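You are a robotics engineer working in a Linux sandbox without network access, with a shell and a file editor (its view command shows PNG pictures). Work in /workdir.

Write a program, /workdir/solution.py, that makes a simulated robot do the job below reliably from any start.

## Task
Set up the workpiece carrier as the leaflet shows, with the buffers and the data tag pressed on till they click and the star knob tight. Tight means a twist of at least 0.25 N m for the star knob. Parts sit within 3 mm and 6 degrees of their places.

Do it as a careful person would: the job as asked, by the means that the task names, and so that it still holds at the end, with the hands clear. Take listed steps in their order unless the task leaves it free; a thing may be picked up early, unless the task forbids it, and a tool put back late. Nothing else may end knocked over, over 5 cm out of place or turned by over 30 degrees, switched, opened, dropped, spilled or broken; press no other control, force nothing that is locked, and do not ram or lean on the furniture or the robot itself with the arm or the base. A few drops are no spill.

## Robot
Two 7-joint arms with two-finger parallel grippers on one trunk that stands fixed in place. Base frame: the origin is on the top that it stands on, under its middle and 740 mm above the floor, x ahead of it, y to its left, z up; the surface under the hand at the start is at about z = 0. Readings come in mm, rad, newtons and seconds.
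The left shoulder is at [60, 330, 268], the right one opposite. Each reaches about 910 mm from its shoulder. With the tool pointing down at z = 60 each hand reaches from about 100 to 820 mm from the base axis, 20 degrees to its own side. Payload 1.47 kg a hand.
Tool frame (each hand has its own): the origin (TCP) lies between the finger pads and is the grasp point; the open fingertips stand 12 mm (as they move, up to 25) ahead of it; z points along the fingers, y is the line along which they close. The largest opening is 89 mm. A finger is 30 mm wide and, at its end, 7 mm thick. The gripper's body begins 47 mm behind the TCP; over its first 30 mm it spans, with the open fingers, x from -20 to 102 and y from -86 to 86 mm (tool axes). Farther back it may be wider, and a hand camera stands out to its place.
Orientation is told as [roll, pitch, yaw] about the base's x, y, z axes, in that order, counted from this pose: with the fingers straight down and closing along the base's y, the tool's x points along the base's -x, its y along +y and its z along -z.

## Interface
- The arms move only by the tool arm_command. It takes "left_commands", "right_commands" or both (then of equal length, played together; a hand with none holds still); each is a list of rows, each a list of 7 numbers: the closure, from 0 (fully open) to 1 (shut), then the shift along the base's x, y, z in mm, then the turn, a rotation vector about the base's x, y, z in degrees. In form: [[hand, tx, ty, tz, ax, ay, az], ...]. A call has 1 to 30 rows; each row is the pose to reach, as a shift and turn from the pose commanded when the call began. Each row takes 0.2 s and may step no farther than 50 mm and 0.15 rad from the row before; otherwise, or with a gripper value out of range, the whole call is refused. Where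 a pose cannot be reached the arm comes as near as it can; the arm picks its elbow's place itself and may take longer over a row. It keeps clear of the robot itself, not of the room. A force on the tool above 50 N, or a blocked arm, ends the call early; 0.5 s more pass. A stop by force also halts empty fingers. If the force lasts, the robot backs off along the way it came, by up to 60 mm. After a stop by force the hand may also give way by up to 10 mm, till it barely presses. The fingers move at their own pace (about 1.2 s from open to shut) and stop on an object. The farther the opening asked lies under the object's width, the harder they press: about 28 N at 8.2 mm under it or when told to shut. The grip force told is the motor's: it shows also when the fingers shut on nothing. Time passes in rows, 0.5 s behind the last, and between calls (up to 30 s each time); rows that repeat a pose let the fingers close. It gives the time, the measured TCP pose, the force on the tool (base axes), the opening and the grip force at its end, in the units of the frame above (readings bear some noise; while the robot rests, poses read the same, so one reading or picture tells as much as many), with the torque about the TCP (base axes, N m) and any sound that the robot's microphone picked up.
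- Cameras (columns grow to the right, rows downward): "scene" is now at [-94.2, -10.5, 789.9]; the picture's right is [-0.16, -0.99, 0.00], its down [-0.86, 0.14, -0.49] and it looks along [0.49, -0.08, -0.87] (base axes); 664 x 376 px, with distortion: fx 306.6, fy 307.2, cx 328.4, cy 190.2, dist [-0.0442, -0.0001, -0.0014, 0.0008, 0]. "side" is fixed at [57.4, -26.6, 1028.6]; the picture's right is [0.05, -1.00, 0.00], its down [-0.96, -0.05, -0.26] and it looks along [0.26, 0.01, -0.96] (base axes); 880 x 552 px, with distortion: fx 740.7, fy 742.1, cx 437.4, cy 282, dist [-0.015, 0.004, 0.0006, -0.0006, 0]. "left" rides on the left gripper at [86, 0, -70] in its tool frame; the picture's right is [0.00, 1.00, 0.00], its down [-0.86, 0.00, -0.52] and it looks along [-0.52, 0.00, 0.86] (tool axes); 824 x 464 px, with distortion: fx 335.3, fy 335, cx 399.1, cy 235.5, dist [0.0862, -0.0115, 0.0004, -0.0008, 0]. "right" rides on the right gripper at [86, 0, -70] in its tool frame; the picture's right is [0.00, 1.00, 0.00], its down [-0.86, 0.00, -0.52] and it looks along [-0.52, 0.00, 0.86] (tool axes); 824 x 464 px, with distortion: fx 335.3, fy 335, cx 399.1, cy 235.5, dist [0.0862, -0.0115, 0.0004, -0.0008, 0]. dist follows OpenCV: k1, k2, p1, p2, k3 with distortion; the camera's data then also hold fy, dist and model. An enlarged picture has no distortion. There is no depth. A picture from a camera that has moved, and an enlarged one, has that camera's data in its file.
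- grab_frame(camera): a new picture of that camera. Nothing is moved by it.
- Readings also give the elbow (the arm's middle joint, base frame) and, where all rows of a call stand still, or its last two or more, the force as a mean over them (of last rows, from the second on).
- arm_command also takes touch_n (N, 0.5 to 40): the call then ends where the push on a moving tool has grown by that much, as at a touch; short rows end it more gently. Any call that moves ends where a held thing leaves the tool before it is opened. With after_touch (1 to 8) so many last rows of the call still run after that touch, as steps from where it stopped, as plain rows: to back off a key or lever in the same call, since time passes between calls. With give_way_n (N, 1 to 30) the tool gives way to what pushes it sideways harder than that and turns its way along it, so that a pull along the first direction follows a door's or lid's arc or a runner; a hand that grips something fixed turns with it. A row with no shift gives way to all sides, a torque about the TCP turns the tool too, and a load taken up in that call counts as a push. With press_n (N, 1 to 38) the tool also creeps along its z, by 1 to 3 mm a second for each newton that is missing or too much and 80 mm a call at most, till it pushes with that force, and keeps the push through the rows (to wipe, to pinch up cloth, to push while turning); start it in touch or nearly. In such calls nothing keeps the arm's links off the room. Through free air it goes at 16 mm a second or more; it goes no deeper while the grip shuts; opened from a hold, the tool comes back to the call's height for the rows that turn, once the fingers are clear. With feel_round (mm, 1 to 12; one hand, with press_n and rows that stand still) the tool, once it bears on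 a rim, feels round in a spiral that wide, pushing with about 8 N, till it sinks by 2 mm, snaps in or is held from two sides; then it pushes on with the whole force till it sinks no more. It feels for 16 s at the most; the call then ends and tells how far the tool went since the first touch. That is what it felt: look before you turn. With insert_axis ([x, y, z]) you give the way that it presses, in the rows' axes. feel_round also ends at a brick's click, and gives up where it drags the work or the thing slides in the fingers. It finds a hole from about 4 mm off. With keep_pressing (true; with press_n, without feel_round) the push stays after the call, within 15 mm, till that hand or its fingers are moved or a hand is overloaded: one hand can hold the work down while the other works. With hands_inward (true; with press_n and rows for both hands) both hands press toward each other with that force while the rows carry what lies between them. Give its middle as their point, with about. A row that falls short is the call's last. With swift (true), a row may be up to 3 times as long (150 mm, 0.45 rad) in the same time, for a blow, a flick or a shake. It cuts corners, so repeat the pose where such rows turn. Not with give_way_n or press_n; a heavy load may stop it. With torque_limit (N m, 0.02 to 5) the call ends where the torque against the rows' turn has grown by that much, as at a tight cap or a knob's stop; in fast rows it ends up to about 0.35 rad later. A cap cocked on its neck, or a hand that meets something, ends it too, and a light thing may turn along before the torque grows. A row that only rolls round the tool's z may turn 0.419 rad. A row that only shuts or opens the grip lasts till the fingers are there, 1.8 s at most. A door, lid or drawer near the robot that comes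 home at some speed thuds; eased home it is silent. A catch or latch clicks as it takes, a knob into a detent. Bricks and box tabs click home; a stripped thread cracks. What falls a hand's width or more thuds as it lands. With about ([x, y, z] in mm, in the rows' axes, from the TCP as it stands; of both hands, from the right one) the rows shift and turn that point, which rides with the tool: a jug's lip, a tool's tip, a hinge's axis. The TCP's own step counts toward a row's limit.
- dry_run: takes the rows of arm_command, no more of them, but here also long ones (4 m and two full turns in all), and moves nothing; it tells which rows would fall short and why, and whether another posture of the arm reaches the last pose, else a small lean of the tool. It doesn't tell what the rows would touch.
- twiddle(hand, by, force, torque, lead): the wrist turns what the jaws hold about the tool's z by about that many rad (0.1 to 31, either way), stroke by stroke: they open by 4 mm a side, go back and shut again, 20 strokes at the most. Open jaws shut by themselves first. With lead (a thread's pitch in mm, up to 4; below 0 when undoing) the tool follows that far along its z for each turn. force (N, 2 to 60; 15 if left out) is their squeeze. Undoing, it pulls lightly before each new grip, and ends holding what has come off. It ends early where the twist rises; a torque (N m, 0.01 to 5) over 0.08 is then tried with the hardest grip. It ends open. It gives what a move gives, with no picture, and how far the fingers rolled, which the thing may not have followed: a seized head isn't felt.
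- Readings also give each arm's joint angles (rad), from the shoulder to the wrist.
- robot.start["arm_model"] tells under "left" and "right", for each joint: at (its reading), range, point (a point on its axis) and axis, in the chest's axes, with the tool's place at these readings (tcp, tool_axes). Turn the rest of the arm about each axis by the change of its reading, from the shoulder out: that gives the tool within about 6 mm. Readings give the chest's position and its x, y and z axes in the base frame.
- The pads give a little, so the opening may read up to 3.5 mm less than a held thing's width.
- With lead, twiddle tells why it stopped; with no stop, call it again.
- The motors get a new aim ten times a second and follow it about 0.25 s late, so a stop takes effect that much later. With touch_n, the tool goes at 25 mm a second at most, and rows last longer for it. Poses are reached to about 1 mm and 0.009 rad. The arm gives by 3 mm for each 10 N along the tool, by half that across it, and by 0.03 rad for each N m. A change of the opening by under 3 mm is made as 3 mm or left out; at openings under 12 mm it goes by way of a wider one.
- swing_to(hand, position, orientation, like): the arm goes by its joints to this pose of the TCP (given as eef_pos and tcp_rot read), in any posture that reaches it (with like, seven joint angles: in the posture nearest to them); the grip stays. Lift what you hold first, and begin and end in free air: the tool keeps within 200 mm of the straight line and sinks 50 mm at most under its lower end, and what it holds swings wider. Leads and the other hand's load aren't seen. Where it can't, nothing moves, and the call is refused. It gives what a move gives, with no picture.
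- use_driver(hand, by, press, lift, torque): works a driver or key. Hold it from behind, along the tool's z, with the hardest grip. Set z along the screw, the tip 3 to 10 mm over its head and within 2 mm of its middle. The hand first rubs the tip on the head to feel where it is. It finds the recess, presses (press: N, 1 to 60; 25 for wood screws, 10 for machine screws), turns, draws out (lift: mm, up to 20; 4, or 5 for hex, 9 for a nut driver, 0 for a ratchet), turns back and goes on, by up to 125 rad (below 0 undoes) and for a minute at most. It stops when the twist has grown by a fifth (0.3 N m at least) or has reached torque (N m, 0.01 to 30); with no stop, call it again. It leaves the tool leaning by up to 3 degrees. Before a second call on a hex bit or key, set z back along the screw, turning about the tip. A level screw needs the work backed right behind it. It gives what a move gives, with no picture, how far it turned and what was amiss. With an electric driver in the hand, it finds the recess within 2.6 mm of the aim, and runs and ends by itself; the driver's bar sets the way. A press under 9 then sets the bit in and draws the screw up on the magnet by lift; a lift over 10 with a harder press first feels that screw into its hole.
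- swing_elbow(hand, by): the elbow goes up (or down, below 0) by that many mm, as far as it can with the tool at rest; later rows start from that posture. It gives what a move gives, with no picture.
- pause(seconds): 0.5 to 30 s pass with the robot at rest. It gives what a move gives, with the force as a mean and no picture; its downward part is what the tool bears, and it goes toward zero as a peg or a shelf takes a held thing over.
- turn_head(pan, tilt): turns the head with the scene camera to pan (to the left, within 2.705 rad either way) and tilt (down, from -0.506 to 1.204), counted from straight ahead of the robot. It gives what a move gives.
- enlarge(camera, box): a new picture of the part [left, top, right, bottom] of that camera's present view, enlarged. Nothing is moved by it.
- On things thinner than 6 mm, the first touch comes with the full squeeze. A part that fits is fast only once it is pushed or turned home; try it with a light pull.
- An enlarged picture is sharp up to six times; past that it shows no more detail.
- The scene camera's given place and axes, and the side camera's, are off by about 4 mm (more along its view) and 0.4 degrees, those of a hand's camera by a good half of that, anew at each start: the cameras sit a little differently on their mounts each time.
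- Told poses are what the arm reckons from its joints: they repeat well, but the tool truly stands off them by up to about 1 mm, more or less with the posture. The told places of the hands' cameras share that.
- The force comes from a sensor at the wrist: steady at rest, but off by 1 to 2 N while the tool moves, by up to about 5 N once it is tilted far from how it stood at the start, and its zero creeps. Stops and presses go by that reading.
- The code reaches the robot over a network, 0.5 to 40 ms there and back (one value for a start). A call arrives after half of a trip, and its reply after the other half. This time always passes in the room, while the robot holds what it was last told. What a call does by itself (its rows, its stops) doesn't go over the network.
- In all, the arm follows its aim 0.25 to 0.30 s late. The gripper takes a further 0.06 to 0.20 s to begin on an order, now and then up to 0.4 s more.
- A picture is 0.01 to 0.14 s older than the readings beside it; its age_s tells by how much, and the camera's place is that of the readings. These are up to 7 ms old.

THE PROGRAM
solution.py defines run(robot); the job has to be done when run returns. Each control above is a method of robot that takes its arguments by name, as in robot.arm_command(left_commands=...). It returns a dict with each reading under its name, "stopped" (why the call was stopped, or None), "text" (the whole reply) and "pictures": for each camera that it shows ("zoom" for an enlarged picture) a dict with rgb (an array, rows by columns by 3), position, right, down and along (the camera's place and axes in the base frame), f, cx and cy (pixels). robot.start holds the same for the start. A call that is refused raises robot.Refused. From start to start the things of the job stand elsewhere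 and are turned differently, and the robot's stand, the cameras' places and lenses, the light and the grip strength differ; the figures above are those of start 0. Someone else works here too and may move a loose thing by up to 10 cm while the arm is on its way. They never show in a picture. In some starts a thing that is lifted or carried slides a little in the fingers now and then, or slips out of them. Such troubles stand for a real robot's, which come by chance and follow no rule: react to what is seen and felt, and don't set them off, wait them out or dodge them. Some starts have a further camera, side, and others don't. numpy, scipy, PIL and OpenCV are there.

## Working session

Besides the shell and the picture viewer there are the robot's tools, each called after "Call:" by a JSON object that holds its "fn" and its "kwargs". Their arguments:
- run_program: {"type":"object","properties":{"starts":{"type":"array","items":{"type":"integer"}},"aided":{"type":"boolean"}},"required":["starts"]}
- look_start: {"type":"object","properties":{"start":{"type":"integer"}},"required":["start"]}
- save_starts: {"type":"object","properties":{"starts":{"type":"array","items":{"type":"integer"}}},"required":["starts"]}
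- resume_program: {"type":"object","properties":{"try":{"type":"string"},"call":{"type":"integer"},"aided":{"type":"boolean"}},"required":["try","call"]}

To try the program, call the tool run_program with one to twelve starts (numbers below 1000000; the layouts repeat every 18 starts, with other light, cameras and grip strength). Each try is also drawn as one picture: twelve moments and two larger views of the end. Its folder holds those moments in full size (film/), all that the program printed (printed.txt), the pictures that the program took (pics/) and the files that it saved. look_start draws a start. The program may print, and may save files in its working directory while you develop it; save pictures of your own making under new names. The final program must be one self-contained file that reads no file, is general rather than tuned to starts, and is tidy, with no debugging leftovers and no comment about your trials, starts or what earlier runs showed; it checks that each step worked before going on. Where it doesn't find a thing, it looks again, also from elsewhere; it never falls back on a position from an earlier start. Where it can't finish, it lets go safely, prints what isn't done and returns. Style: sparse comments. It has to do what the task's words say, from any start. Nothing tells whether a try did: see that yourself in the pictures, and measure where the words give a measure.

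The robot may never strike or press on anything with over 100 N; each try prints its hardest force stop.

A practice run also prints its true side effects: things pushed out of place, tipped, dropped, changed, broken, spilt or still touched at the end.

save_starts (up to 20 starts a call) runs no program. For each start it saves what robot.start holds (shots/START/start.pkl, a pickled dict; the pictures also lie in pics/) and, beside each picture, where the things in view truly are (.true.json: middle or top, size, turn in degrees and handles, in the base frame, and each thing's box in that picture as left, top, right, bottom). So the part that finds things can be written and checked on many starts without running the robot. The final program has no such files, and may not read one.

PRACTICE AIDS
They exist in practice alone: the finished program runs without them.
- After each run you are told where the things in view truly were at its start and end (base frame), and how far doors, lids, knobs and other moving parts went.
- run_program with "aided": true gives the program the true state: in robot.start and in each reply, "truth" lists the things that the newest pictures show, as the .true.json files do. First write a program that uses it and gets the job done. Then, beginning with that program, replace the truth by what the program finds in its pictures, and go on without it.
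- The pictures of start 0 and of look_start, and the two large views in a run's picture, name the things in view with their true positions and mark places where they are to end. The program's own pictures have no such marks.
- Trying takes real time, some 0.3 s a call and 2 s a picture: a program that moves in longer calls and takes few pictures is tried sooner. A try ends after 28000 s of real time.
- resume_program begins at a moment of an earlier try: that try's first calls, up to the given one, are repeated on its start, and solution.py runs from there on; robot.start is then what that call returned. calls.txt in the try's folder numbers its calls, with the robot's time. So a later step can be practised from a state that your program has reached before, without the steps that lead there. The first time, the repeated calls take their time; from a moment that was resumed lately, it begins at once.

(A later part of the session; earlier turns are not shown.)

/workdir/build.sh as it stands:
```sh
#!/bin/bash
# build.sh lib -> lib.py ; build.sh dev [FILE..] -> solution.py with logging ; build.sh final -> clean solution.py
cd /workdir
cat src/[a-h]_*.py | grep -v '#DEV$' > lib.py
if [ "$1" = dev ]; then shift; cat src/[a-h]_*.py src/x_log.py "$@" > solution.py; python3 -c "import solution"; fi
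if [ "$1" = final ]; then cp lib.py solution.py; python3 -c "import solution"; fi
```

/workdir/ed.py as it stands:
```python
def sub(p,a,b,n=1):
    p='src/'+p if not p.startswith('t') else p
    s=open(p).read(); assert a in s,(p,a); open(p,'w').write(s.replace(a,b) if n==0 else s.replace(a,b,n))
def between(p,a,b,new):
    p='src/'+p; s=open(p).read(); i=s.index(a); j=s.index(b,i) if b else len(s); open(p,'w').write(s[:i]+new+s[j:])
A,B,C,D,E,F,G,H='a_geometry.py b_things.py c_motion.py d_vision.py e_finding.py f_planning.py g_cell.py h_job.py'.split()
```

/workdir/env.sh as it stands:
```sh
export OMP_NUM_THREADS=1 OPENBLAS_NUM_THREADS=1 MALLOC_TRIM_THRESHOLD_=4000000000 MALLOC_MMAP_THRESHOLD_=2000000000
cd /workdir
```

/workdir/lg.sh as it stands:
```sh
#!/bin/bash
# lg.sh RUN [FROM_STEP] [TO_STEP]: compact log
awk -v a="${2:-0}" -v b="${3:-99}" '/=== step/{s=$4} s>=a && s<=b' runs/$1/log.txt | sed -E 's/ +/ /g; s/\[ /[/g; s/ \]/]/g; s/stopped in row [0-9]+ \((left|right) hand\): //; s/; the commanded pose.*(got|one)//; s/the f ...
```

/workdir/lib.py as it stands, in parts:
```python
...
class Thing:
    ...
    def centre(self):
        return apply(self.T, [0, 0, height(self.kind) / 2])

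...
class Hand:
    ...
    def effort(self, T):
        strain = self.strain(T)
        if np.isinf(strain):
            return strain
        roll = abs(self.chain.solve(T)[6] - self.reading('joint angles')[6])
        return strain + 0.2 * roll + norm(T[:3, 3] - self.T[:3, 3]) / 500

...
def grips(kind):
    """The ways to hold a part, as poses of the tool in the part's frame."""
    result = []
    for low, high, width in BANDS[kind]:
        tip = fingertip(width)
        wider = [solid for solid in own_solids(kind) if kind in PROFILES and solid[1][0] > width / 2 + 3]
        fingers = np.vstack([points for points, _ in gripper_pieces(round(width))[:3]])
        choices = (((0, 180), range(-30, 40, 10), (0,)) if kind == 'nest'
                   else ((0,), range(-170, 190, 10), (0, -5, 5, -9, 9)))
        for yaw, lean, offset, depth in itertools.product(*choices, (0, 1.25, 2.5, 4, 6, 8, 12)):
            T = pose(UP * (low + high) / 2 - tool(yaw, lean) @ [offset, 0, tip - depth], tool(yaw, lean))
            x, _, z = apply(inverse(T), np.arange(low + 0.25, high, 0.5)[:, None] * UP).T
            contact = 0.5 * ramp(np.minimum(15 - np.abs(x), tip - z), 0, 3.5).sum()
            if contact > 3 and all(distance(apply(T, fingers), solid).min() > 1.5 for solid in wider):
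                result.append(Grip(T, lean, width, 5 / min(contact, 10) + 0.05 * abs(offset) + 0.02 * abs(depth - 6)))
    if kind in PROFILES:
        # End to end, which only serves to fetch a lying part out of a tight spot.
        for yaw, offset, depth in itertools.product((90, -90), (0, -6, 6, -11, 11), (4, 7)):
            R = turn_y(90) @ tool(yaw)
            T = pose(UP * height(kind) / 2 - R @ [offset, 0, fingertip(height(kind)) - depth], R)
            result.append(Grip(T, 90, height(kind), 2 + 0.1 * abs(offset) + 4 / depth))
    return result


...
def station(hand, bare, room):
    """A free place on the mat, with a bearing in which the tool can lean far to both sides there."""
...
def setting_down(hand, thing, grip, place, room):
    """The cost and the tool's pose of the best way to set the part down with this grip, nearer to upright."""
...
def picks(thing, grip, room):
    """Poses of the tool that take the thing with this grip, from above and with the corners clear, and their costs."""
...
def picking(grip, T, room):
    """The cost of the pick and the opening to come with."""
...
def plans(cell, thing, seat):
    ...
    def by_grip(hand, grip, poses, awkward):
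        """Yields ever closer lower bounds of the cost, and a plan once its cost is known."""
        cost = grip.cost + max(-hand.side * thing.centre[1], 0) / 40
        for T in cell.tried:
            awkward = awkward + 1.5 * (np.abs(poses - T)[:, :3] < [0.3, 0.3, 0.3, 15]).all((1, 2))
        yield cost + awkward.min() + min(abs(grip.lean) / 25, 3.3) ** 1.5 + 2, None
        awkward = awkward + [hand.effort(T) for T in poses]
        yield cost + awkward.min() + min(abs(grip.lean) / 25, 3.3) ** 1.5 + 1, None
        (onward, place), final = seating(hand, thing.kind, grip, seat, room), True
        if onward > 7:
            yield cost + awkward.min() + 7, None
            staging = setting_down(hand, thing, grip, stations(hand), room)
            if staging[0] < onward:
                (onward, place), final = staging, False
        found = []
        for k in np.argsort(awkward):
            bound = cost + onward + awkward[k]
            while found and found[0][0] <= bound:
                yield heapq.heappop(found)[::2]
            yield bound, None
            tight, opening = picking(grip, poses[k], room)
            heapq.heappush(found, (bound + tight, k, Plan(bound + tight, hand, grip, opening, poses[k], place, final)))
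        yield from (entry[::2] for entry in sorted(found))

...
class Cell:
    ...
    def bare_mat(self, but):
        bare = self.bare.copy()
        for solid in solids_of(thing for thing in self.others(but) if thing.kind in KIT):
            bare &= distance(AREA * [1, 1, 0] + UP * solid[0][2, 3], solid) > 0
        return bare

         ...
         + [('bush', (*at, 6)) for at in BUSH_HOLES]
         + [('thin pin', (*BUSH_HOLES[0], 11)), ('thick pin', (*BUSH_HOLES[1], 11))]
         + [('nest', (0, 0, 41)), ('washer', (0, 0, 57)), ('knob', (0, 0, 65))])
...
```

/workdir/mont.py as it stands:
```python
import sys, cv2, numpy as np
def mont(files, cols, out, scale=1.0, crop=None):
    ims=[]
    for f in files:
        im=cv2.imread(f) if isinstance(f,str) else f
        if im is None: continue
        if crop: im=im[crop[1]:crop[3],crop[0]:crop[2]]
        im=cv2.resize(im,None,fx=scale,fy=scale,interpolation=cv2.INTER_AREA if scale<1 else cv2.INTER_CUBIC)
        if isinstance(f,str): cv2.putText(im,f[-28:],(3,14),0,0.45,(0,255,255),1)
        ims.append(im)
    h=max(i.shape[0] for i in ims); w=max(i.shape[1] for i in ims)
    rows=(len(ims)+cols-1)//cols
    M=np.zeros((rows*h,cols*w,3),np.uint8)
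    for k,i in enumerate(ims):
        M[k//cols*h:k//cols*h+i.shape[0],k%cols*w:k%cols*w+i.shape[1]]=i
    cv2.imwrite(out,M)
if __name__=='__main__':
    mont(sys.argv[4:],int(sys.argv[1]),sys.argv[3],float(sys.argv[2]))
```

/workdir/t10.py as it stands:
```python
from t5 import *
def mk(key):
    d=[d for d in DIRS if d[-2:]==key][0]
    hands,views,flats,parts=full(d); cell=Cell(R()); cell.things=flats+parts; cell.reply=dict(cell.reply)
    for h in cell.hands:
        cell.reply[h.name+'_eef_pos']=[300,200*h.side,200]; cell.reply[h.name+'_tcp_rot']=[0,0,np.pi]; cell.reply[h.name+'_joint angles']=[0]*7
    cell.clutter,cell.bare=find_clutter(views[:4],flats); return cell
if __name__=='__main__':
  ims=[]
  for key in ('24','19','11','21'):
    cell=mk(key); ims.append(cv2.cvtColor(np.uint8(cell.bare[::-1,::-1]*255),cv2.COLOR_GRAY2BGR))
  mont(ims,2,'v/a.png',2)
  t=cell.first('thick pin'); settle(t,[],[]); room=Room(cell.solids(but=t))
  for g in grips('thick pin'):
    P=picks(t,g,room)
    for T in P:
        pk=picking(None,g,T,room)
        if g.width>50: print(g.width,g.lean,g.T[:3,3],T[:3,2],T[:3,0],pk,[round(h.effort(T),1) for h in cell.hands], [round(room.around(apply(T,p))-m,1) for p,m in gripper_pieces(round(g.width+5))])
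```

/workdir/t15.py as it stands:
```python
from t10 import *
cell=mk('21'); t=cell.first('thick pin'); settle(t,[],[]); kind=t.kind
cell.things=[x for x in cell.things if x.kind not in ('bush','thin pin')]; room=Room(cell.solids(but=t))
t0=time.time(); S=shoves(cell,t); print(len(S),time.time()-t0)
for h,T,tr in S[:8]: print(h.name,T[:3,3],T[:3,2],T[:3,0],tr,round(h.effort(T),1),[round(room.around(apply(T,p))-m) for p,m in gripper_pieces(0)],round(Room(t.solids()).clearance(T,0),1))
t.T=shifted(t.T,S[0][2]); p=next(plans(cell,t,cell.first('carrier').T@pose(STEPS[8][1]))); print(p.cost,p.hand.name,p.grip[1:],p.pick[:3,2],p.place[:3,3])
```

```bash
cd /workdir && . env.sh && cat >> t15.py <<'E'
h=cell.hands[0]; st=station(h,cell.bare_mat(t),room); print('station',st)
res=[]
for g in grips('thick pin'):
    P,c=picks(t,g,room)
    for T,cc in zip(P,c):
        if cc<0.3: 
            pk=picking(g,T,room)
            if np.isfinite(pk[0]): res.append((round(pk[0]+g.cost,1),g.width,g.lean,round(float(h.effort(T)),1),T[:3,2],setting_down(h,t,g,st,room)[0]))
print(len(res))
for r in sorted(res,key=lambda r:r[0])[:8]: print(*r)
E
timeout 300 python3 -u t15.py | tail -14
```

```text
23.684703518155615 right (90, 53.5, 4.1) [ 0.84 -0.22 -0.5 ] [ 414.87 -482.28   28.2 ]
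station [[ -1.   0.   0. 116.]
 [ -0.  -1.   0. 148.]
 [  0.   0.   1.   0.]
 [  0.   0.   0.   1.]]
22
1.0 11.7 90 2.2 [-0.  0. -1.] 16.94751975996636
1.1 11.7 90 4.8 [ 0.25 -0.07 -0.97] 16.845807063386083
1.1 11.7 90 2.2 [-0.  0. -1.] 16.845807063386083
1.2 11.7 90 4.8 [ 0.25 -0.07 -0.97] 16.94751975996636
1.6 11.7 90 4.8 [ 0.25 -0.07 -0.97] 16.84374749370161
1.6 11.7 90 2.2 [-0.  0. -1.] 16.84374749370161
2.2 11.7 90 2.2 [-0.  0. -1.] 17.932782102876054
2.4 11.7 90 2.2 [-0.  0. -1.] 18.918045027476147
```

```bash
cd /workdir && . env.sh && python3 - <<'E'
from ed import *
sub(F,"2 + 0.1 * abs(offset) + 4 / depth","4 + 0.1 * abs(offset) + 4 / depth")
sub(F,"max(-hand.side * thing.centre[1], 0) / 40","np.clip(-hand.side * thing.centre[1] / 40, 0, 3.5)")
E
./build.sh dev
```

```text
(no output)
```

Call:
{"fn": "run_program", "kwargs": {"starts": [39,47,58,64,68,45,49,36]}}

```text
start 39: the program ran to its end; ended at 789 s after 675 calls; force stops 0; side effects: none; picture: runs/012_start39/film.png
truly, at the start (base frame, mm): carrier plate middle [259.0, 15.0, 39.0], turned -97.0 degrees; brass bush middle [107.0, -197.0, 12.0], turned -19.0 degrees; thin locating pin middle [265.0, -123.0, 27.0], turned 160.0 degrees; brass bush middle [269.0, -318.0, 22.0], turned -95.0 degrees; thick locating pin middle [153.0, -286.0, 11.0], turned -16.0 degrees; nest plate middle [343.0, -264.0, 38.0], turned -95.0 degrees; thick washer middle [233.0, 297.0, 16.0], turned -7.0 degrees; corner buffer middle [373.0, 349.0, 22.0], turned 16.0 degrees; corner buffer middle [393.0, 227.0, 22.0], turned 157.0 degrees; corner buffer middle [306.0, 308.0, 22.0], turned 84.0 degrees; corner buffer middle [296.0, 218.0, 22.0], turned 84.0 degrees; star knob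 middle [250.0, 361.0, 26.0], turned -16.0 degrees; data tag middle [307.0, 168.0, 19.0], turned -170.0 degrees; leaflet middle [535.0, 20.0, 133.0], turned -90.0 degrees; buffer board middle [301.0, 263.0, 9.0], turned -96.0 degrees; pin board middle [278.0, -259.0, 15.0], turned -95.0 degrees
truly, at the end (base frame, mm): carrier plate middle [252.0, 9.0, 39.0], turned -98.0 degrees; brass bush middle [247.0, -27.0, 18.0], turned -151.0 degrees; thin locating pin middle [258.0, 45.0, 37.0], turned -172.0 degrees; brass bush middle [258.0, 45.0, 18.0], turned 1.0 degrees; thick locating pin middle [153.0, -286.0, 11.0], turned -16.0 degrees; nest plate middle [343.0, -264.0, 38.0], turned -95.0 degrees; thick washer middle [233.0, 297.0, 16.0], turned -7.0 degrees; corner buffer middle [178.0, -66.0, 30.0], turned -74.0 degrees; corner buffer middle [200.0, 100.0, 30.0], turned 83.0 degrees; corner buffer middle [327.0, 83.0, 30.0], turned 92.0 degrees; corner buffer middle [305.0, -83.0, 30.0], turned 43.0 degrees; star knob middle [250.0, 361.0, 26.0], turned -15.0 degrees; data tag middle [196.0, 16.0, 27.0], turned 158.0 degrees; orange wiper middle [252.0, 557.0, 19.0], its own corners [[153.0, 536.0, 26.0], [165.0, 613.0, 1.0], [351.0, 656.0, 1.0], [223.0, 513.0, 10.0]], 28% lying open; blue t-shirt middle [471.0, 576.0, 46.0], its own corners (two of the hem, then the upper outer ends) [[373.0, 619.0, 2.0], [405.0, 601.0, 1.0], [374.0, 536.0, 31.0], [375.0, 551.0, 4.0]], the middle of its top edge [530.0, 555.0, 79.0], 13% lying open; pin board middle [278.0, -259.0, 15.0], turned -95.0 degrees
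the thick pin cannot be grasped; looking again
the thick pin cannot be grasped; looking again
the thick pin cannot be grasped; looking again
the thick pin cannot be grasped; looking again
not done: thick pin, nest, washer, knob

start 47: the program ran to its end; ended at 1029 s after 499 calls; force stops 2, the hardest at 50 N; side effects: none; picture: runs/012_start47/film.png
truly, at the start (base frame, mm): carrier plate middle [223.0, -38.0, 39.0], turned 156.0 degrees; brass bush middle [329.0, -227.0, 22.0], turned -93.0 degrees; thin locating pin middle [197.0, -313.0, 27.0], turned 150.0 degrees; brass bush middle [254.0, -405.0, 12.0], turned 44.0 degrees; thick locating pin middle [173.0, -193.0, 11.0], turned -92.0 degrees; nest plate middle [396.0, -290.0, 38.0], turned -93.0 degrees; thick washer middle [396.0, 319.0, 14.0], turned 151.0 degrees; corner buffer middle [413.0, 240.0, 22.0], turned -178.0 degrees; corner buffer middle [243.0, 131.0, 22.0], turned -34.0 degrees; corner buffer middle [334.0, 322.0, 20.0], turned 42.0 degrees; corner buffer middle [304.0, 205.0, 22.0], turned -104.0 degrees; star knob middle [311.0, 40.0, 14.0], turned -98.0 degrees; data tag middle [259.0, 331.0, 15.0], turned -180.0 degrees; leaflet middle [568.0, -55.0, 133.0], turned -92.0 degrees; blue t-shirt middle [522.0, 526.0, 46.0], its own corners (two of the hem, then the upper outer ends) [[423.0, 569.0, 2.0], [455.0, 550.0, 1.0], [425.0, 486.0, 31.0], [425.0, 501.0, 4.0]], the middle of its top edge [580.0, 504.0, 79.0], 13% lying open; orange wiper middle [302.0, 507.0, 19.0], its own corners [[203.0, 486.0, 26.0], [215.0, 563.0, 1.0], [401.0, 606.0, 1.0], [273.0, 462.0, 10.0]], 28% lying open
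truly, at the end (base frame, mm): carrier plate middle [225.0, -38.0, 39.0], turned 156.0 degrees; brass bush middle [258.0, -53.0, 18.0], turned -59.0 degrees; thin locating pin middle [258.0, -53.0, 37.0], turned 89.0 degrees; brass bush middle [192.0, -24.0, 17.0], turned 132.0 degrees; thick locating pin middle [192.0, -24.0, 37.0], turned -52.0 degrees; nest plate middle [226.0, -39.0, 49.0], turned 156.0 degrees; thick washer middle [225.0, -38.0, 61.0], turned 175.0 degrees; corner buffer middle [328.0, -14.0, 30.0], turned 144.0 degrees; corner buffer middle [276.0, -131.0, 30.0], turned -12.0 degrees; corner buffer middle [174.0, 54.0, 30.0], turned 140.0 degrees; corner buffer middle [122.0, -63.0, 30.0], turned -145.0 degrees; star knob middle [225.0, -38.0, 79.0], turned -3.0 degrees; data tag middle [248.0, 14.0, 27.0], turned 29.0 degrees; orange wiper middle [302.0, 507.0, 19.0], its own corners [[203.0, 486.0, 26.0], [215.0, 563.0, 1.0], [401.0, 606.0, 1.0], [273.0, 462.0, 10.0]], 28% lying open; blue t-shirt middle [522.0, 526.0, 46.0], its own corners (two of the hem, then the upper outer ends) [[423.0, 569.0, 2.0], [455.0, 550.0, 1.0], [425.0, 486.0, 31.0], [425.0, 501.0, 4.0]], the middle of its top edge [580.0, 504.0, 79.0], 13% lying open; pin board middle [331.0, -288.0, 15.0], turned -93.0 degrees
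swing_to was refused: it found no way there; nothing moved; looking again

start 58: the program ran to its end; ended at 1021 s after 589 calls; force stops 0; side effects: none; picture: runs/012_start58/film.png
truly, at the start (base frame, mm): carrier plate middle [276.0, 15.0, 39.0], turned -94.0 degrees; brass bush middle [253.0, -99.0, 18.0], turned 170.0 degrees; thin locating pin middle [483.0, -280.0, 11.0], turned -64.0 degrees; brass bush middle [238.0, -388.0, 12.0], turned 50.0 degrees; thick locating pin middle [143.0, -228.0, 11.0], turned 87.0 degrees; nest plate middle [385.0, -235.0, 38.0], turned -90.0 degrees; thick washer middle [355.0, 171.0, 14.0], turned 116.0 degrees; corner buffer middle [373.0, 363.0, 22.0], turned 95.0 degrees; corner buffer middle [445.0, 209.0, 16.0], turned 107.0 degrees; corner buffer middle [310.0, 281.0, 22.0], turned -99.0 degrees; corner buffer middle [409.0, 302.0, 22.0], turned -76.0 degrees; star knob middle [239.0, 206.0, 26.0], turned 104.0 degrees; data tag middle [260.0, 330.0, 19.0], turned 90.0 degrees; blue t-shirt middle [522.0, 576.0, 46.0], its own corners (two of the hem, then the upper outer ends) [[423.0, 619.0, 2.0], [455.0, 600.0, 1.0], [425.0, 536.0, 31.0], [425.0, 551.0, 4.0]], the middle of its top edge [580.0, 554.0, 79.0], 13% lying open; leaflet middle [571.0, -58.0, 133.0], turned -91.0 degrees; buffer board middle [320.0, 270.0, 9.0], turned -90.0 degrees
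truly, at the end (base frame, mm): carrier plate middle [277.0, 16.0, 39.0], turned -94.0 degrees; brass bush middle [280.0, 52.0, 18.0], turned 167.0 degrees; thin locating pin middle [280.0, 52.0, 37.0], turned -131.0 degrees; brass bush middle [275.0, -19.0, 17.0], turned -84.0 degrees; thick locating pin middle [275.0, -20.0, 37.0], turned 88.0 degrees; nest plate middle [278.0, 16.0, 49.0], turned -94.0 degrees; thick washer middle [278.0, 17.0, 61.0], turned -37.0 degrees; corner buffer middle [336.0, -72.0, 30.0], turned 55.0 degrees; corner buffer middle [208.0, -63.0, 30.0], turned 2.0 degrees; corner buffer middle [219.0, 105.0, 30.0], turned -96.0 degrees; corner buffer middle [347.0, 96.0, 30.0], turned -66.0 degrees; star knob middle [277.0, 16.0, 79.0], turned 56.0 degrees; data tag middle [221.0, 20.0, 27.0], turned 121.0 degrees; orange wiper middle [302.0, 557.0, 19.0], its own corners [[203.0, 536.0, 26.0], [215.0, 613.0, 1.0], [401.0, 656.0, 1.0], [273.0, 512.0, 10.0]], 28% lying open; blue t-shirt middle [522.0, 576.0, 46.0], its own corners (two of the hem, then the upper outer ends) [[423.0, 619.0, 2.0], [455.0, 600.0, 1.0], [425.0, 536.0, 31.0], [425.0, 551.0, 4.0]], the middle of its top edge [580.0, 554.0, 79.0], 13% lying open; buffer board middle [320.0, 270.0, 9.0], turned -90.0 degrees

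start 64: the program ran to its end; ended at 909 s after 430 calls; force stops 0; side effects: none; picture: runs/012_start64/film.png
truly, at the start (base frame, mm): carrier plate middle [296.0, 7.0, 39.0], turned 98.0 degrees; brass bush middle [395.0, -111.0, 12.0], turned 110.0 degrees; thin locating pin middle [208.0, -205.0, 32.0], turned -90.0 degrees; brass bush middle [265.0, -295.0, 22.0], turned -90.0 degrees; thick locating pin middle [160.0, -349.0, 27.0], turned 120.0 degrees; nest plate middle [335.0, -235.0, 38.0], turned -90.0 degrees; thick washer middle [395.0, 311.0, 10.0], turned 87.0 degrees; corner buffer middle [391.0, 177.0, 18.0], turned -91.0 degrees; corner buffer middle [392.0, 236.0, 17.0], turned 83.0 degrees; corner buffer middle [352.0, 376.0, 17.0], turned -41.0 degrees; corner buffer middle [295.0, 249.0, 22.0], turned 154.0 degrees; star knob middle [241.0, 154.0, 15.0], turned 118.0 degrees; data tag middle [249.0, 317.0, 19.0], turned -33.0 degrees; leaflet middle [536.0, 34.0, 133.0], turned -90.0 degrees; blue t-shirt middle [472.0, 576.0, 46.0], its own corners (two of the hem, then the upper outer ends) [[373.0, 619.0, 2.0], [405.0, 600.0, 1.0], [375.0, 536.0, 31.0], [375.0, 551.0, 4.0]], the middle of its top edge [530.0, 554.0, 79.0], 13% lying open; orange wiper middle [252.0, 557.0, 19.0], its own corners [[153.0, 536.0, 26.0], [165.0, 613.0, 1.0], [351.0, 656.0, 1.0], [223.0, 512.0, 10.0]], 28% lying open
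truly, at the end (base frame, mm): carrier plate middle [292.0, 8.0, 39.0], turned 98.0 degrees; brass bush middle [288.0, 43.0, 17.0], turned 132.0 degrees; thin locating pin middle [298.0, -28.0, 37.0], turned 47.0 degrees; brass bush middle [297.0, -28.0, 18.0], turned 9.0 degrees; thick locating pin middle [288.0, 43.0, 37.0], turned -42.0 degrees; nest plate middle [293.0, 8.0, 49.0], turned 98.0 degrees; thick washer middle [293.0, 7.0, 61.0], turned 160.0 degrees; corner buffer middle [367.0, -67.0, 30.0], turned 138.0 degrees; corner buffer middle [345.0, 99.0, 30.0], turned 7.0 degrees; corner buffer middle [240.0, -84.0, 30.0], turned 141.0 degrees; corner buffer middle [218.0, 83.0, 30.0], turned 96.0 degrees; star knob middle [292.0, 8.0, 79.0], turned -81.0 degrees; data tag middle [349.0, 15.0, 27.0], turned 37.0 degrees; orange wiper middle [252.0, 557.0, 19.0], its own corners [[153.0, 536.0, 26.0], [165.0, 613.0, 1.0], [351.0, 656.0, 1.0], [223.0, 512.0, 10.0]], 28% lying open; blue t-shirt middle [472.0, 576.0, 46.0], its own corners (two of the hem, then the upper outer ends) [[373.0, 619.0, 2.0], [405.0, 600.0, 1.0], [375.0, 536.0, 31.0], [375.0, 551.0, 4.0]], the middle of its top edge [530.0, 554.0, 79.0], 13% lying open; buffer board middle [270.0, 270.0, 9.0], turned -90.0 degrees

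start 68: the program ran to its end; ended at 1475 s after 748 calls; force stops 0; side effects: none; picture: runs/012_start68/film.png
truly, at the start (base frame, mm): carrier plate middle [234.0, 65.0, 39.0], turned -88.0 degrees; brass bush middle [98.0, -133.0, 12.0], turned -27.0 degrees; thin locating pin middle [213.0, -70.0, 27.0], turned 124.0 degrees; brass bush middle [441.0, -158.0, 12.0], turned 84.0 degrees; thick locating pin middle [200.0, -366.0, 11.0], turned 172.0 degrees; nest plate middle [330.0, -208.0, 38.0], turned -97.0 degrees; thick washer middle [295.0, 227.0, 10.0], turned -123.0 degrees; corner buffer middle [355.0, 425.0, 22.0], turned -32.0 degrees; corner buffer middle [348.0, 296.0, 22.0], turned 111.0 degrees; corner buffer middle [374.0, 361.0, 17.0], turned 167.0 degrees; corner buffer middle [214.0, 368.0, 22.0], turned 64.0 degrees; star knob middle [186.0, 228.0, 17.0], turned 61.0 degrees; data tag middle [288.0, 344.0, 19.0], turned 174.0 degrees; leaflet middle [517.0, 104.0, 133.0], turned -90.0 degrees; blue t-shirt middle [471.0, 626.0, 46.0], its own corners (two of the hem, then the upper outer ends) [[372.0, 669.0, 2.0], [405.0, 651.0, 1.0], [374.0, 586.0, 31.0], [375.0, 601.0, 4.0]], the middle of its top edge [530.0, 605.0, 79.0], 13% lying open; orange wiper middle [252.0, 607.0, 19.0], its own corners [[153.0, 586.0, 26.0], [165.0, 663.0, 1.0], [351.0, 706.0, 1.0], [223.0, 563.0, 10.0]], 28% lying open
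truly, at the end (base frame, mm): carrier plate middle [231.0, 62.0, 39.0], turned -88.0 degrees; brass bush middle [232.0, 26.0, 18.0], turned 78.0 degrees; thin locating pin middle [230.0, 98.0, 37.0], turned 147.0 degrees; brass bush middle [230.0, 99.0, 18.0], turned 65.0 degrees; thick locating pin middle [233.0, 26.0, 37.0], turned 126.0 degrees; nest plate middle [231.0, 62.0, 49.0], turned -87.0 degrees; thick washer middle [232.0, 63.0, 61.0], turned -111.0 degrees; corner buffer middle [293.0, 148.0, 30.0], turned -88.0 degrees; corner buffer middle [165.0, 145.0, 30.0], turned 94.0 degrees; corner buffer middle [170.0, -23.0, 30.0], turned 46.0 degrees; corner buffer middle [298.0, -20.0, 30.0], turned -122.0 degrees; star knob middle [378.0, -410.0, 16.0], turned -121.0 degrees; data tag middle [174.0, 61.0, 27.0], turned 55.0 degrees; orange wiper middle [252.0, 607.0, 19.0], its own corners [[153.0, 586.0, 26.0], [165.0, 663.0, 1.0], [351.0, 706.0, 1.0], [223.0, 563.0, 10.0]], 28% lying open; buffer board middle [253.0, 337.0, 9.0], turned -90.0 degrees; blue t-shirt middle [471.0, 626.0, 46.0], its own corners (two of the hem, then the upper outer ends) [[372.0, 669.0, 2.0], [405.0, 651.0, 1.0], [374.0, 586.0, 31.0], [375.0, 601.0, 4.0]], the middle of its top edge [530.0, 605.0, 79.0], 13% lying open
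right hand stopped in row 5 (right hand): the held thing left the tool; the commanded pose is now the measured one; looking again
the bush is not where it was seen; looking again
no bush is in sight; looking again
the bush is not where it was seen; looking again
no bush is in sight; looking again
right hand stopped in row 14 (right hand): the held thing left the tool; the commanded pose is now the measured one; looking again
the knob is not where it was seen; looking again
the knob is not where it was seen; looking again
the knob is not where it was seen; looking again
not done: knob

start 45: the program ran to its end; ended at 960 s after 457 calls; force stops 1, the hardest at 50 N; side effects: none; picture: runs/012_start45/film.png
truly, at the start (base frame, mm): carrier plate middle [262.0, -34.0, 39.0], turned 64.0 degrees; brass bush middle [326.0, -234.0, 22.0], turned -81.0 degrees; thin locating pin middle [165.0, -299.0, 11.0], turned 99.0 degrees; brass bush middle [345.0, -353.0, 22.0], turned -81.0 degrees; thick locating pin middle [366.0, -449.0, 11.0], turned 10.0 degrees; nest plate middle [405.0, -282.0, 38.0], turned -81.0 degrees; thick washer middle [262.0, 254.0, 16.0], turned -91.0 degrees; corner buffer middle [388.0, 296.0, 22.0], turned 89.0 degrees; corner buffer middle [417.0, 225.0, 22.0], turned -67.0 degrees; corner buffer middle [332.0, 160.0, 22.0], turned -81.0 degrees; corner buffer middle [350.0, 233.0, 22.0], turned 29.0 degrees; star knob middle [266.0, 170.0, 26.0], turned 70.0 degrees; data tag middle [263.0, 314.0, 19.0], turned 89.0 degrees; leaflet middle [585.0, -30.0, 133.0], turned -90.0 degrees; buffer board middle [322.0, 253.0, 9.0], turned -91.0 degrees; blue t-shirt middle [522.0, 526.0, 46.0], its own corners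 (two of the hem, then the upper outer ends) [[423.0, 569.0, 2.0], [455.0, 550.0, 1.0], [425.0, 486.0, 31.0], [425.0, 501.0, 4.0]], the middle of its top edge [580.0, 504.0, 79.0], 13% lying open
truly, at the end (base frame, mm): carrier plate middle [264.0, -37.0, 39.0], turned 64.0 degrees; brass bush middle [249.0, -69.0, 18.0], turned -31.0 degrees; thin locating pin middle [249.0, -69.0, 37.0], turned -68.0 degrees; brass bush middle [280.0, -5.0, 17.0], turned -17.0 degrees; thick locating pin middle [280.0, -5.0, 37.0], turned 163.0 degrees; nest plate middle [264.0, -37.0, 49.0], turned 64.0 degrees; thick washer middle [265.0, -37.0, 61.0], turned -137.0 degrees; corner buffer middle [359.0, 10.0, 30.0], turned 51.0 degrees; corner buffer middle [285.0, -140.0, 30.0], turned -110.0 degrees; corner buffer middle [244.0, 67.0, 30.0], turned -111.0 degrees; corner buffer middle [170.0, -84.0, 30.0], turned -40.0 degrees; star knob middle [264.0, -37.0, 79.0], turned -31.0 degrees; data tag middle [315.0, -62.0, 27.0], turned 141.0 degrees; orange wiper middle [302.0, 507.0, 19.0], its own corners [[203.0, 486.0, 26.0], [215.0, 563.0, 1.0], [401.0, 606.0, 1.0], [273.0, 462.0, 10.0]], 28% lying open; pin board middle [341.0, -292.0, 15.0], turned -81.0 degrees; blue t-shirt middle [522.0, 526.0, 46.0], its own corners (two of the hem, then the upper outer ends) [[423.0, 569.0, 2.0], [455.0, 550.0, 1.0], [425.0, 486.0, 31.0], [425.0, 501.0, 4.0]], the middle of its top edge [580.0, 504.0, 79.0], 13% lying open
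the fingers met something beside the buffer; looking again

start 49: the program ran to its end; ended at 1587 s after 760 calls; force stops 0; side effects: none; picture: runs/012_start49/film.png
truly, at the start (base frame, mm): carrier plate middle [249.0, -33.0, 39.0], turned 83.0 degrees; brass bush middle [340.0, -231.0, 22.0], turned -85.0 degrees; thin locating pin middle [285.0, -169.0, 11.0], turned -158.0 degrees; brass bush middle [350.0, -351.0, 22.0], turned -85.0 degrees; thick locating pin middle [177.0, -342.0, 11.0], turned -94.0 degrees; nest plate middle [415.0, -285.0, 38.0], turned -85.0 degrees; thick washer middle [229.0, 141.0, 16.0], turned 27.0 degrees; corner buffer middle [449.0, 277.0, 19.0], turned 35.0 degrees; corner buffer middle [426.0, 138.0, 22.0], turned -75.0 degrees; corner buffer middle [366.0, 227.0, 22.0], turned 35.0 degrees; corner buffer middle [337.0, 130.0, 22.0], turned -123.0 degrees; star knob middle [271.0, 285.0, 26.0], turned -12.0 degrees; data tag middle [325.0, 298.0, 19.0], turned -82.0 degrees; leaflet middle [585.0, -30.0, 133.0], turned -90.0 degrees; buffer board middle [332.0, 204.0, 9.0], turned -89.0 degrees; pin board middle [350.0, -291.0, 15.0], turned -85.0 degrees
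truly, at the end (base frame, mm): carrier plate middle [250.0, -34.0, 39.0], turned 82.0 degrees; brass bush middle [246.0, -70.0, 18.0], turned -23.0 degrees; thin locating pin middle [246.0, -70.0, 33.0], turned 116.0 degrees; brass bush middle [255.0, 2.0, 18.0], turned 12.0 degrees; thick locating pin middle [540.0, -438.0, 11.0], turned -92.0 degrees; nest plate middle [415.0, -286.0, 38.0], turned -85.0 degrees; thick washer middle [229.0, 141.0, 16.0], turned 27.0 degrees; corner buffer middle [325.0, 41.0, 30.0], turned -14.0 degrees; corner buffer middle [175.0, -108.0, 30.0], turned -142.0 degrees; corner buffer middle [302.0, -126.0, 30.0], turned -15.0 degrees; corner buffer middle [198.0, 58.0, 30.0], turned -159.0 degrees; star knob middle [271.0, 285.0, 26.0], turned -12.0 degrees; data tag middle [306.0, -41.0, 27.0], turned -139.0 degrees; orange wiper middle [302.0, 507.0, 19.0], its own corners [[203.0, 486.0, 26.0], [215.0, 563.0, 1.0], [401.0, 606.0, 1.0], [273.0, 462.0, 10.0]], 28% lying open; blue t-shirt middle [522.0, 526.0, 46.0], its own corners (two of the hem, then the upper outer ends) [[423.0, 569.0, 2.0], [455.0, 550.0, 1.0], [425.0, 486.0, 31.0], [425.0, 501.0, 4.0]], the middle of its top edge [580.0, 504.0, 79.0], 13% lying open; pin board middle [350.0, -291.0, 15.0], turned -85.0 degrees
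left hand stopped in row 11 (left hand): the held thing left the tool; the commanded pose is now the measured one; looking again
not done: thick pin, nest, washer, knob

start 36: the program ran to its end; ended at 796 s after 438 calls; force stops 1, the hardest at 50 N; side effects: none; picture: runs/012_start36/film.png
truly, at the start (base frame, mm): carrier plate middle [361.0, -41.0, 39.0], turned -159.0 degrees; brass bush middle [365.0, -225.0, 22.0], turned -90.0 degrees; thin locating pin middle [247.0, -249.0, 27.0], turned -136.0 degrees; brass bush middle [365.0, -345.0, 22.0], turned -90.0 degrees; thick locating pin middle [266.0, -128.0, 11.0], turned 1.0 degrees; nest plate middle [435.0, -285.0, 38.0], turned -90.0 degrees; thick washer middle [310.0, 220.0, 16.0], turned -90.0 degrees; corner buffer middle [369.0, 301.0, 22.0], turned -126.0 degrees; corner buffer middle [445.0, 110.0, 17.0], turned 106.0 degrees; corner buffer middle [295.0, 313.0, 22.0], turned 112.0 degrees; corner buffer middle [259.0, 112.0, 17.0], turned -34.0 degrees; star knob middle [461.0, 177.0, 26.0], turned -86.0 degrees; data tag middle [368.0, 130.0, 19.0], turned -127.0 degrees; leaflet middle [617.0, -94.0, 133.0], turned -89.0 degrees; pin board middle [370.0, -285.0, 15.0], turned -90.0 degrees; buffer board middle [370.0, 220.0, 9.0], turned -90.0 degrees
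truly, at the end (base frame, mm): carrier plate middle [363.0, -42.0, 39.0], turned -159.0 degrees; brass bush middle [398.0, -29.0, 18.0], turned -85.0 degrees; thin locating pin middle [397.0, -29.0, 37.0], turned 124.0 degrees; brass bush middle [330.0, -55.0, 18.0], turned -42.0 degrees; thick locating pin middle [330.0, -55.0, 37.0], turned 96.0 degrees; nest plate middle [364.0, -42.0, 49.0], turned -159.0 degrees; thick washer middle [310.0, 220.0, 16.0], turned -90.0 degrees; corner buffer middle [465.0, -71.0, 30.0], turned -176.0 degrees; corner buffer middle [419.0, 48.0, 30.0], turned 108.0 degrees; corner buffer middle [308.0, -132.0, 30.0], turned 34.0 degrees; corner buffer middle [262.0, -12.0, 30.0], turned -122.0 degrees; star knob middle [461.0, 177.0, 26.0], turned -86.0 degrees; data tag middle [343.0, 11.0, 27.0], turned -123.0 degrees; orange wiper middle [352.0, 507.0, 19.0], its own corners [[253.0, 486.0, 26.0], [265.0, 563.0, 1.0], [451.0, 606.0, 1.0], [323.0, 462.0, 10.0]], 28% lying open; pin board middle [370.0, -285.0, 15.0], turned -90.0 degrees; blue t-shirt middle [572.0, 526.0, 46.0], its own corners (two of the hem, then the upper outer ends) [[473.0, 569.0, 2.0], [505.0, 550.0, 1.0], [475.0, 486.0, 31.0], [475.0, 501.0, 4.0]], the middle of its top edge [630.0, 504.0, 79.0], 13% lying open
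the buffer has moved; looking again
the washer is not where it was seen; looking again
no washer is in sight; looking again
the washer is not where it was seen; looking again
the washer is not where it was seen; looking again
not done: washer, knob
```

```bash
cd /workdir; ./lg.sh 012_start49 7 8 | grep -v -E 'NOPATH|  down|^ *[0-9.]+ (down|carrier)' | sed "s/('thin pin', //g; s/('thick pin', //g" | cut -c1-150 | head -64
```

```text
 463.4 === step 7 thin pin
 467.9 inspect thin pin [282.55 -169.79 11.79] [61, 62] [91, 105), 91, 105), 90, 81), 90, 80)]
 467.9 plan right 16.81 b -100 w 21.8 5 [-0.36 0.02 -0.93] [473. -530. 34.] [0.09 0.15 -0.98]
 497.8 pregrasp 63 0.61 166 [0.26 0.1 0.76]
 501.9 shut 21.6 21.8 [-0.7 0.4 0.5]
 511.4 set down [-0.26 0.31 -0.94] True [0.5 -0.2 0.2]
 518.2 inspect thin pin [476.1 -524.79 12.27] [64, 65] [90, 89), 90, 89), 90, 77), 92, 74)]
 518.2 shove right [491.87 -479.25 28.57] [0. 0. -1.] [-8.68 -49.24 0.]
 561.2 inspect thin pin [466.21 -572.93 11.2] [66, 67] [90, 89), 90, 70), 90, 66), 89, 14)]
 561.2 shove right [465.42 -586.47 28.57] [0. 0. -1.] [-8.68 49.24 0.]
 602.3 inspect thin pin [452.59 -505.79 10.42] [68, 69] [90, 97), 90, 80), 96, 43), 91, 13)]
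 602.3 shove right [457.61 -543.71 28.57] [0. 0. -1.] [-8.68 49.24 0.]
 645.5 inspect thin pin [445.39 -462.47 11.51] [70, 71] [91, 96), 91, 81), 91, 81), 92, 7)]
 645.5 shove right [439.22 -437.66 28.57] [0. 0. -1.] [8.68 -49.24 0.]
 688.8 inspect thin pin [456.27 -518.04 10.77] [72, 73] [90, 100), 90, 80), 90, 80), 93, 32)]
 688.8 shove right [458.29 -481.57 28.57] [0. 0. -1.] [0. -50. 0.]
 727.9 inspect thin pin [455. -562.78 11.04] [74, 75] [90, 104), 90, 86), 90, 85), 89, 25)]
 727.9 shove right [441.76 -588.6 28.57] [0. 0. -1.] [8.68 49.24 0.]
 775.9 inspect thin pin [459.76 -508.83 10.39] [76, 77] [90, 88), 91, 74), 91, 73), 91, 18)]
 775.9 shove right [504.19 -526.96 28.57] [0. 0. -1.] [-46.98 17.1 0.]
 811.4 inspect thin pin [410.04 -497.65 10.7] [78, 79] [90, 80), 90, 66), 90, 65), 89, 15)]
 811.4 shove right [462.33 -506.33 28.57] [0. 0. -1.] [-49.24 8.68 0.]
 860.3 inspect thin pin [365.33 -497.76 11.11] [80, 81] [91, 84), 90, 71), 90, 70), 88, 7)]
 860.3 shove right [402.25 -529.61 28.57] [0. 0. -1.] [-38.3 32.14 0.]
 906.3 inspect thin pin [341.32 -475.39 11.12] [82, 83] [90, 87), 91, 75), 91, 74), 93, 31)]
 906.3 shove right [374.75 -440.72 28.57] [0. 0. -1.] [-43.3 -25. 0.]
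 951.5 inspect thin pin [295.66 -496.66 11.6] [84, 85] [90, 65), 90, 30), 96, 24), 86, 22)]
 951.5 plan right 6.68 b -30 w 11.8 10 final [-0.18 0.86 -0.48] [226. -61. 66.] [0.46 -0.19 -0.87]
 958.6 pregrasp 86 0.55 208 [-0.07 0.03 0.41]
 962.7 shut 12.0 11.8 [-0.1 -2.2 0.2]
 972.5 in hand 0.55 [0.55 0.48 0.26 0.29 0.38 0.46 0.23] [2.74 0.81 -1.54] 0.4
 978.3 lower [-1. 0.79 1.51] True
 980.5 seat thin pin 0.69 [-0.1 -0.28 0.56] 0.1
 980.5 === step 8 thick pin
 987.9 inspect thick pin [175.48 -344.31 5.19] [89, 90] [90, 96), 88, 42), 92, 31), 94, 20)]
 987.9 plan right 18.7 b 130 w 21.8 10 [-0.65 -0.05 -0.76] [471. -533. 34.] [0.32 0.56 -0.77]
1007.4 pregrasp 91 0.83 195 [0.04 1.12 -0.89]
1011.5 shut 22.0 21.8 [-0.8 0.1 0.7]
1024.8 set down [-0.64 0.12 -0.37] True [0.9 -0.5 0.2]
1032.7 inspect thick pin [476.62 -523.89 11.12] [92, 93] [92, 81), 93, 77), 87, 27), 89, 21)]
1032.7 shove right [459.98 -571.17 28.57] [0. 0. -1.] [8.68 49.24 0.]
1072.5 inspect thick pin [484.11 -477.42 12.56] [94, 95] [91, 70), 89, 25), 91, 23), ('buffer', 91, -2)]
1072.5 shove right [451.77 -518.26 28.57] [0. 0. -1.] [38.3 32.14 0.]
1112.9 inspect thick pin [531.03 -460.43 12.04] [96, 97] [90, 109), 91, 37), 91, 37), 87, 22)]
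1112.9 shove right [525.04 -443.22 28.57] [0. 0. -1.] [0. -50. 0.]
1154.9 inspect thick pin [527.91 -525.97 10.35] [98, 99] [91, 104), 91, 30), 89, 21), 89, 5)]
1154.9 shove right [535.44 -552.02 28.57] [0. 0. -1.] [-8.68 49.24 0.]
1193.1 inspect thick pin [523.2 -470.65 10.81] [100, 101] [91, 104), 91, 30), 89, 25), 2, 12)]
1193.1 shove right [531.97 -508.01 28.57] [0. 0. -1.] [0. 50. 0.]
1229.9 inspect thick pin [530.19 -425.93 10.82] [102, 103] [90, 91), 90, 89), 90, 32), 95, 26)]
1229.9 shove right [529.74 -395.44 28.57] [0. 0. -1.] [0. -50. 0.]
1267.0 inspect thick pin [530.53 -476.25 11.13] [104, 105] [90, 68), 92, 25), 98, 5), 93, 2)]
1267.0 shove right [529.33 -503.3 28.57] [0. 0. -1.] [0. 50. 0.]
1308.2 inspect thick pin [531.12 -421.55 11.48] [106, 107] [90, 89), 90, 31), 90, 24), 93, 9)]
1308.2 shove right [529.41 -397.37 28.57] [0. 0. -1.] [0. -50. 0.]
1346.3 inspect thick pin [531.74 -479. 11.43] [108, 109] [90, 72), 96, 29), 93, 17), 87, 10)]
1346.3 shove right [543.04 -512.72 28.57] [0. 0. -1.] [-8.68 49.24 0.]
1387.2 inspect thick pin [526.07 -432.99 12.01] [110, 111] [91, 102), 89, 29), 91, 25), 92, 8)]
1387.2 shove right [521.37 -408.58 28.57] [0. 0. -1.] [8.68 -49.24 0.]
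1423.2 inspect thick pin [537.14 -488.11 10.74] [112, 113] [91, 70), 90, 44), 92, 23), 98, 8)]
1423.2 shove right [539.36 -515.47 28.57] [0. 0. -1.] [-8.68 49.24 0.]
1458.5 inspect thick pin [528.05 -435.96 11.89] [114, 115] [90, 73), 91, 29), 98, 8), 91, 5)]
1458.5 shove right [533.98 -402.05 28.57] [0. 0. -1.] [0. -50. 0.]
1493.3 inspect thick pin [532.43 -483.64 11.47] [116, 117] [91, 103), 91, 34), 95, 34), 90, 29)]
```

```bash
cd /workdir && ./lg.sh 012_start49 7 7 | sed -n '8,22p' | cut -c1-150; ./lg.sh 012_start39 8 8 | sed -n '1,9p' | cut -c1-150;  ls runs/012_start49/o06[1-5]* runs/012_start49/o08[4-8]*; python3 mont.py 3 0.6 v/a.png runs/012_start49/o064* runs/012_start49/o065* runs/012_start49/o084* runs/012_start49/o085* runs/012_start49/o086* runs/012_start49/o087* runs/012_start49/o088*
```

```text
 518.2 inspect thin pin [476.1 -524.79 12.27] [64, 65] [('thin pin', 90, 89), ('thin pin', 90, 89), ('thin pin', 90, 77), ('thin pin', 92, 74)]
 518.2 shove right [491.87 -479.25 28.57] [0. 0. -1.] [-8.68 -49.24 0.]
 561.2 inspect thin pin [466.21 -572.93 11.2] [66, 67] [('thin pin', 90, 89), ('thin pin', 90, 70), ('thin pin', 90, 66), ('thin pin', 89, 14)]
 561.2 shove right [465.42 -586.47 28.57] [0. 0. -1.] [-8.68 49.24 0.]
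 602.3 inspect thin pin [452.59 -505.79 10.42] [68, 69] [('thin pin', 90, 97), ('thin pin', 90, 80), ('thin pin', 96, 43), ('thin pin', 91, 13)]
 602.3 shove right [457.61 -543.71 28.57] [0. 0. -1.] [-8.68 49.24 0.]
 645.5 inspect thin pin [445.39 -462.47 11.51] [70, 71] [('thin pin', 91, 96), ('thin pin', 91, 81), ('thin pin', 91, 81), ('thin pin', 92, 7)]
 645.5 shove right [439.22 -437.66 28.57] [0. 0. -1.] [8.68 -49.24 0.]
 688.8 inspect thin pin [456.27 -518.04 10.77] [72, 73] [('thin pin', 90, 100), ('thin pin', 90, 80), ('thin pin', 90, 80), ('thin pin', 93, 32)]
 688.8 shove right [458.29 -481.57 28.57] [0. 0. -1.] [0. -50. 0.]
 727.9 inspect thin pin [455. -562.78 11.04] [74, 75] [('thin pin', 90, 104), ('thin pin', 90, 86), ('thin pin', 90, 85), ('thin pin', 89, 25)]
 727.9 shove right [441.76 -588.6 28.57] [0. 0. -1.] [8.68 49.24 0.]
 775.9 inspect thin pin [459.76 -508.83 10.39] [76, 77] [('thin pin', 90, 88), ('thin pin', 91, 74), ('thin pin', 91, 73), ('thin pin', 91, 18)]
 775.9 shove right [504.19 -526.96 28.57] [0. 0. -1.] [-46.98 17.1 0.]
 811.4 inspect thin pin [410.04 -497.65 10.7] [78, 79] [('thin pin', 90, 80), ('thin pin', 90, 66), ('thin pin', 90, 65), ('thin pin', 89, 15)]
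 489.9 === step 8 thick pin
 495.1 inspect thick pin [154.09 -284.3 11.49] [62, 63] [('thick pin', 91, 69), ('thick pin', 91, 69), ('thick pin', 93, 39), ('thick pin', 94, 39)]
 522.3 shove left [145.32 -320.11 31.66] [-0.16 -0.75 -0.64] [0. 100. 0.]
 522.3 shove right [145.32 -320.11 31.66] [-0.16 -0.75 -0.64] [0. 100. 0.]
 522.3 shove left [145.32 -320.11 31.66] [-0.16 -0.75 -0.64] [0. 50. 0.]
 522.3 shove right [145.32 -320.11 31.66] [-0.16 -0.75 -0.64] [0. 50. 0.]
 522.3 TROUBLE the thick pin cannot be grasped
 557.2 things nest 343,-263,38 t0 s94; carrier 252,9,10 t0 s61; board B 278,-257,11 t0 s93; board A 300,263,5 t0 s65; leaflet 440,21,132 t0 s0; knob 2
 592.4 inspect thick pin [153.64 -284.49 7.52] [68, 69] [('thick pin', 90, 74), ('thick pin', 90, 74), ('thick pin', 97, 10), ('thick pin', 92, 9)]
runs/012_start49/o061_inspect_thinpin.jpg
runs/012_start49/o062_inspect_thinpin.jpg
runs/012_start49/o063_pregrasp_thinpin.jpg
runs/012_start49/o064_inspect_thinpin.jpg
runs/012_start49/o065_inspect_thinpin.jpg
runs/012_start49/o084_inspect_thinpin.jpg
runs/012_start49/o085_inspect_thinpin.jpg
runs/012_start49/o086_pregrasp_thinpin.jpg
runs/012_start49/o087_aim_thinpin.jpg
runs/012_start49/o088_seat_thinpin.jpg
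```

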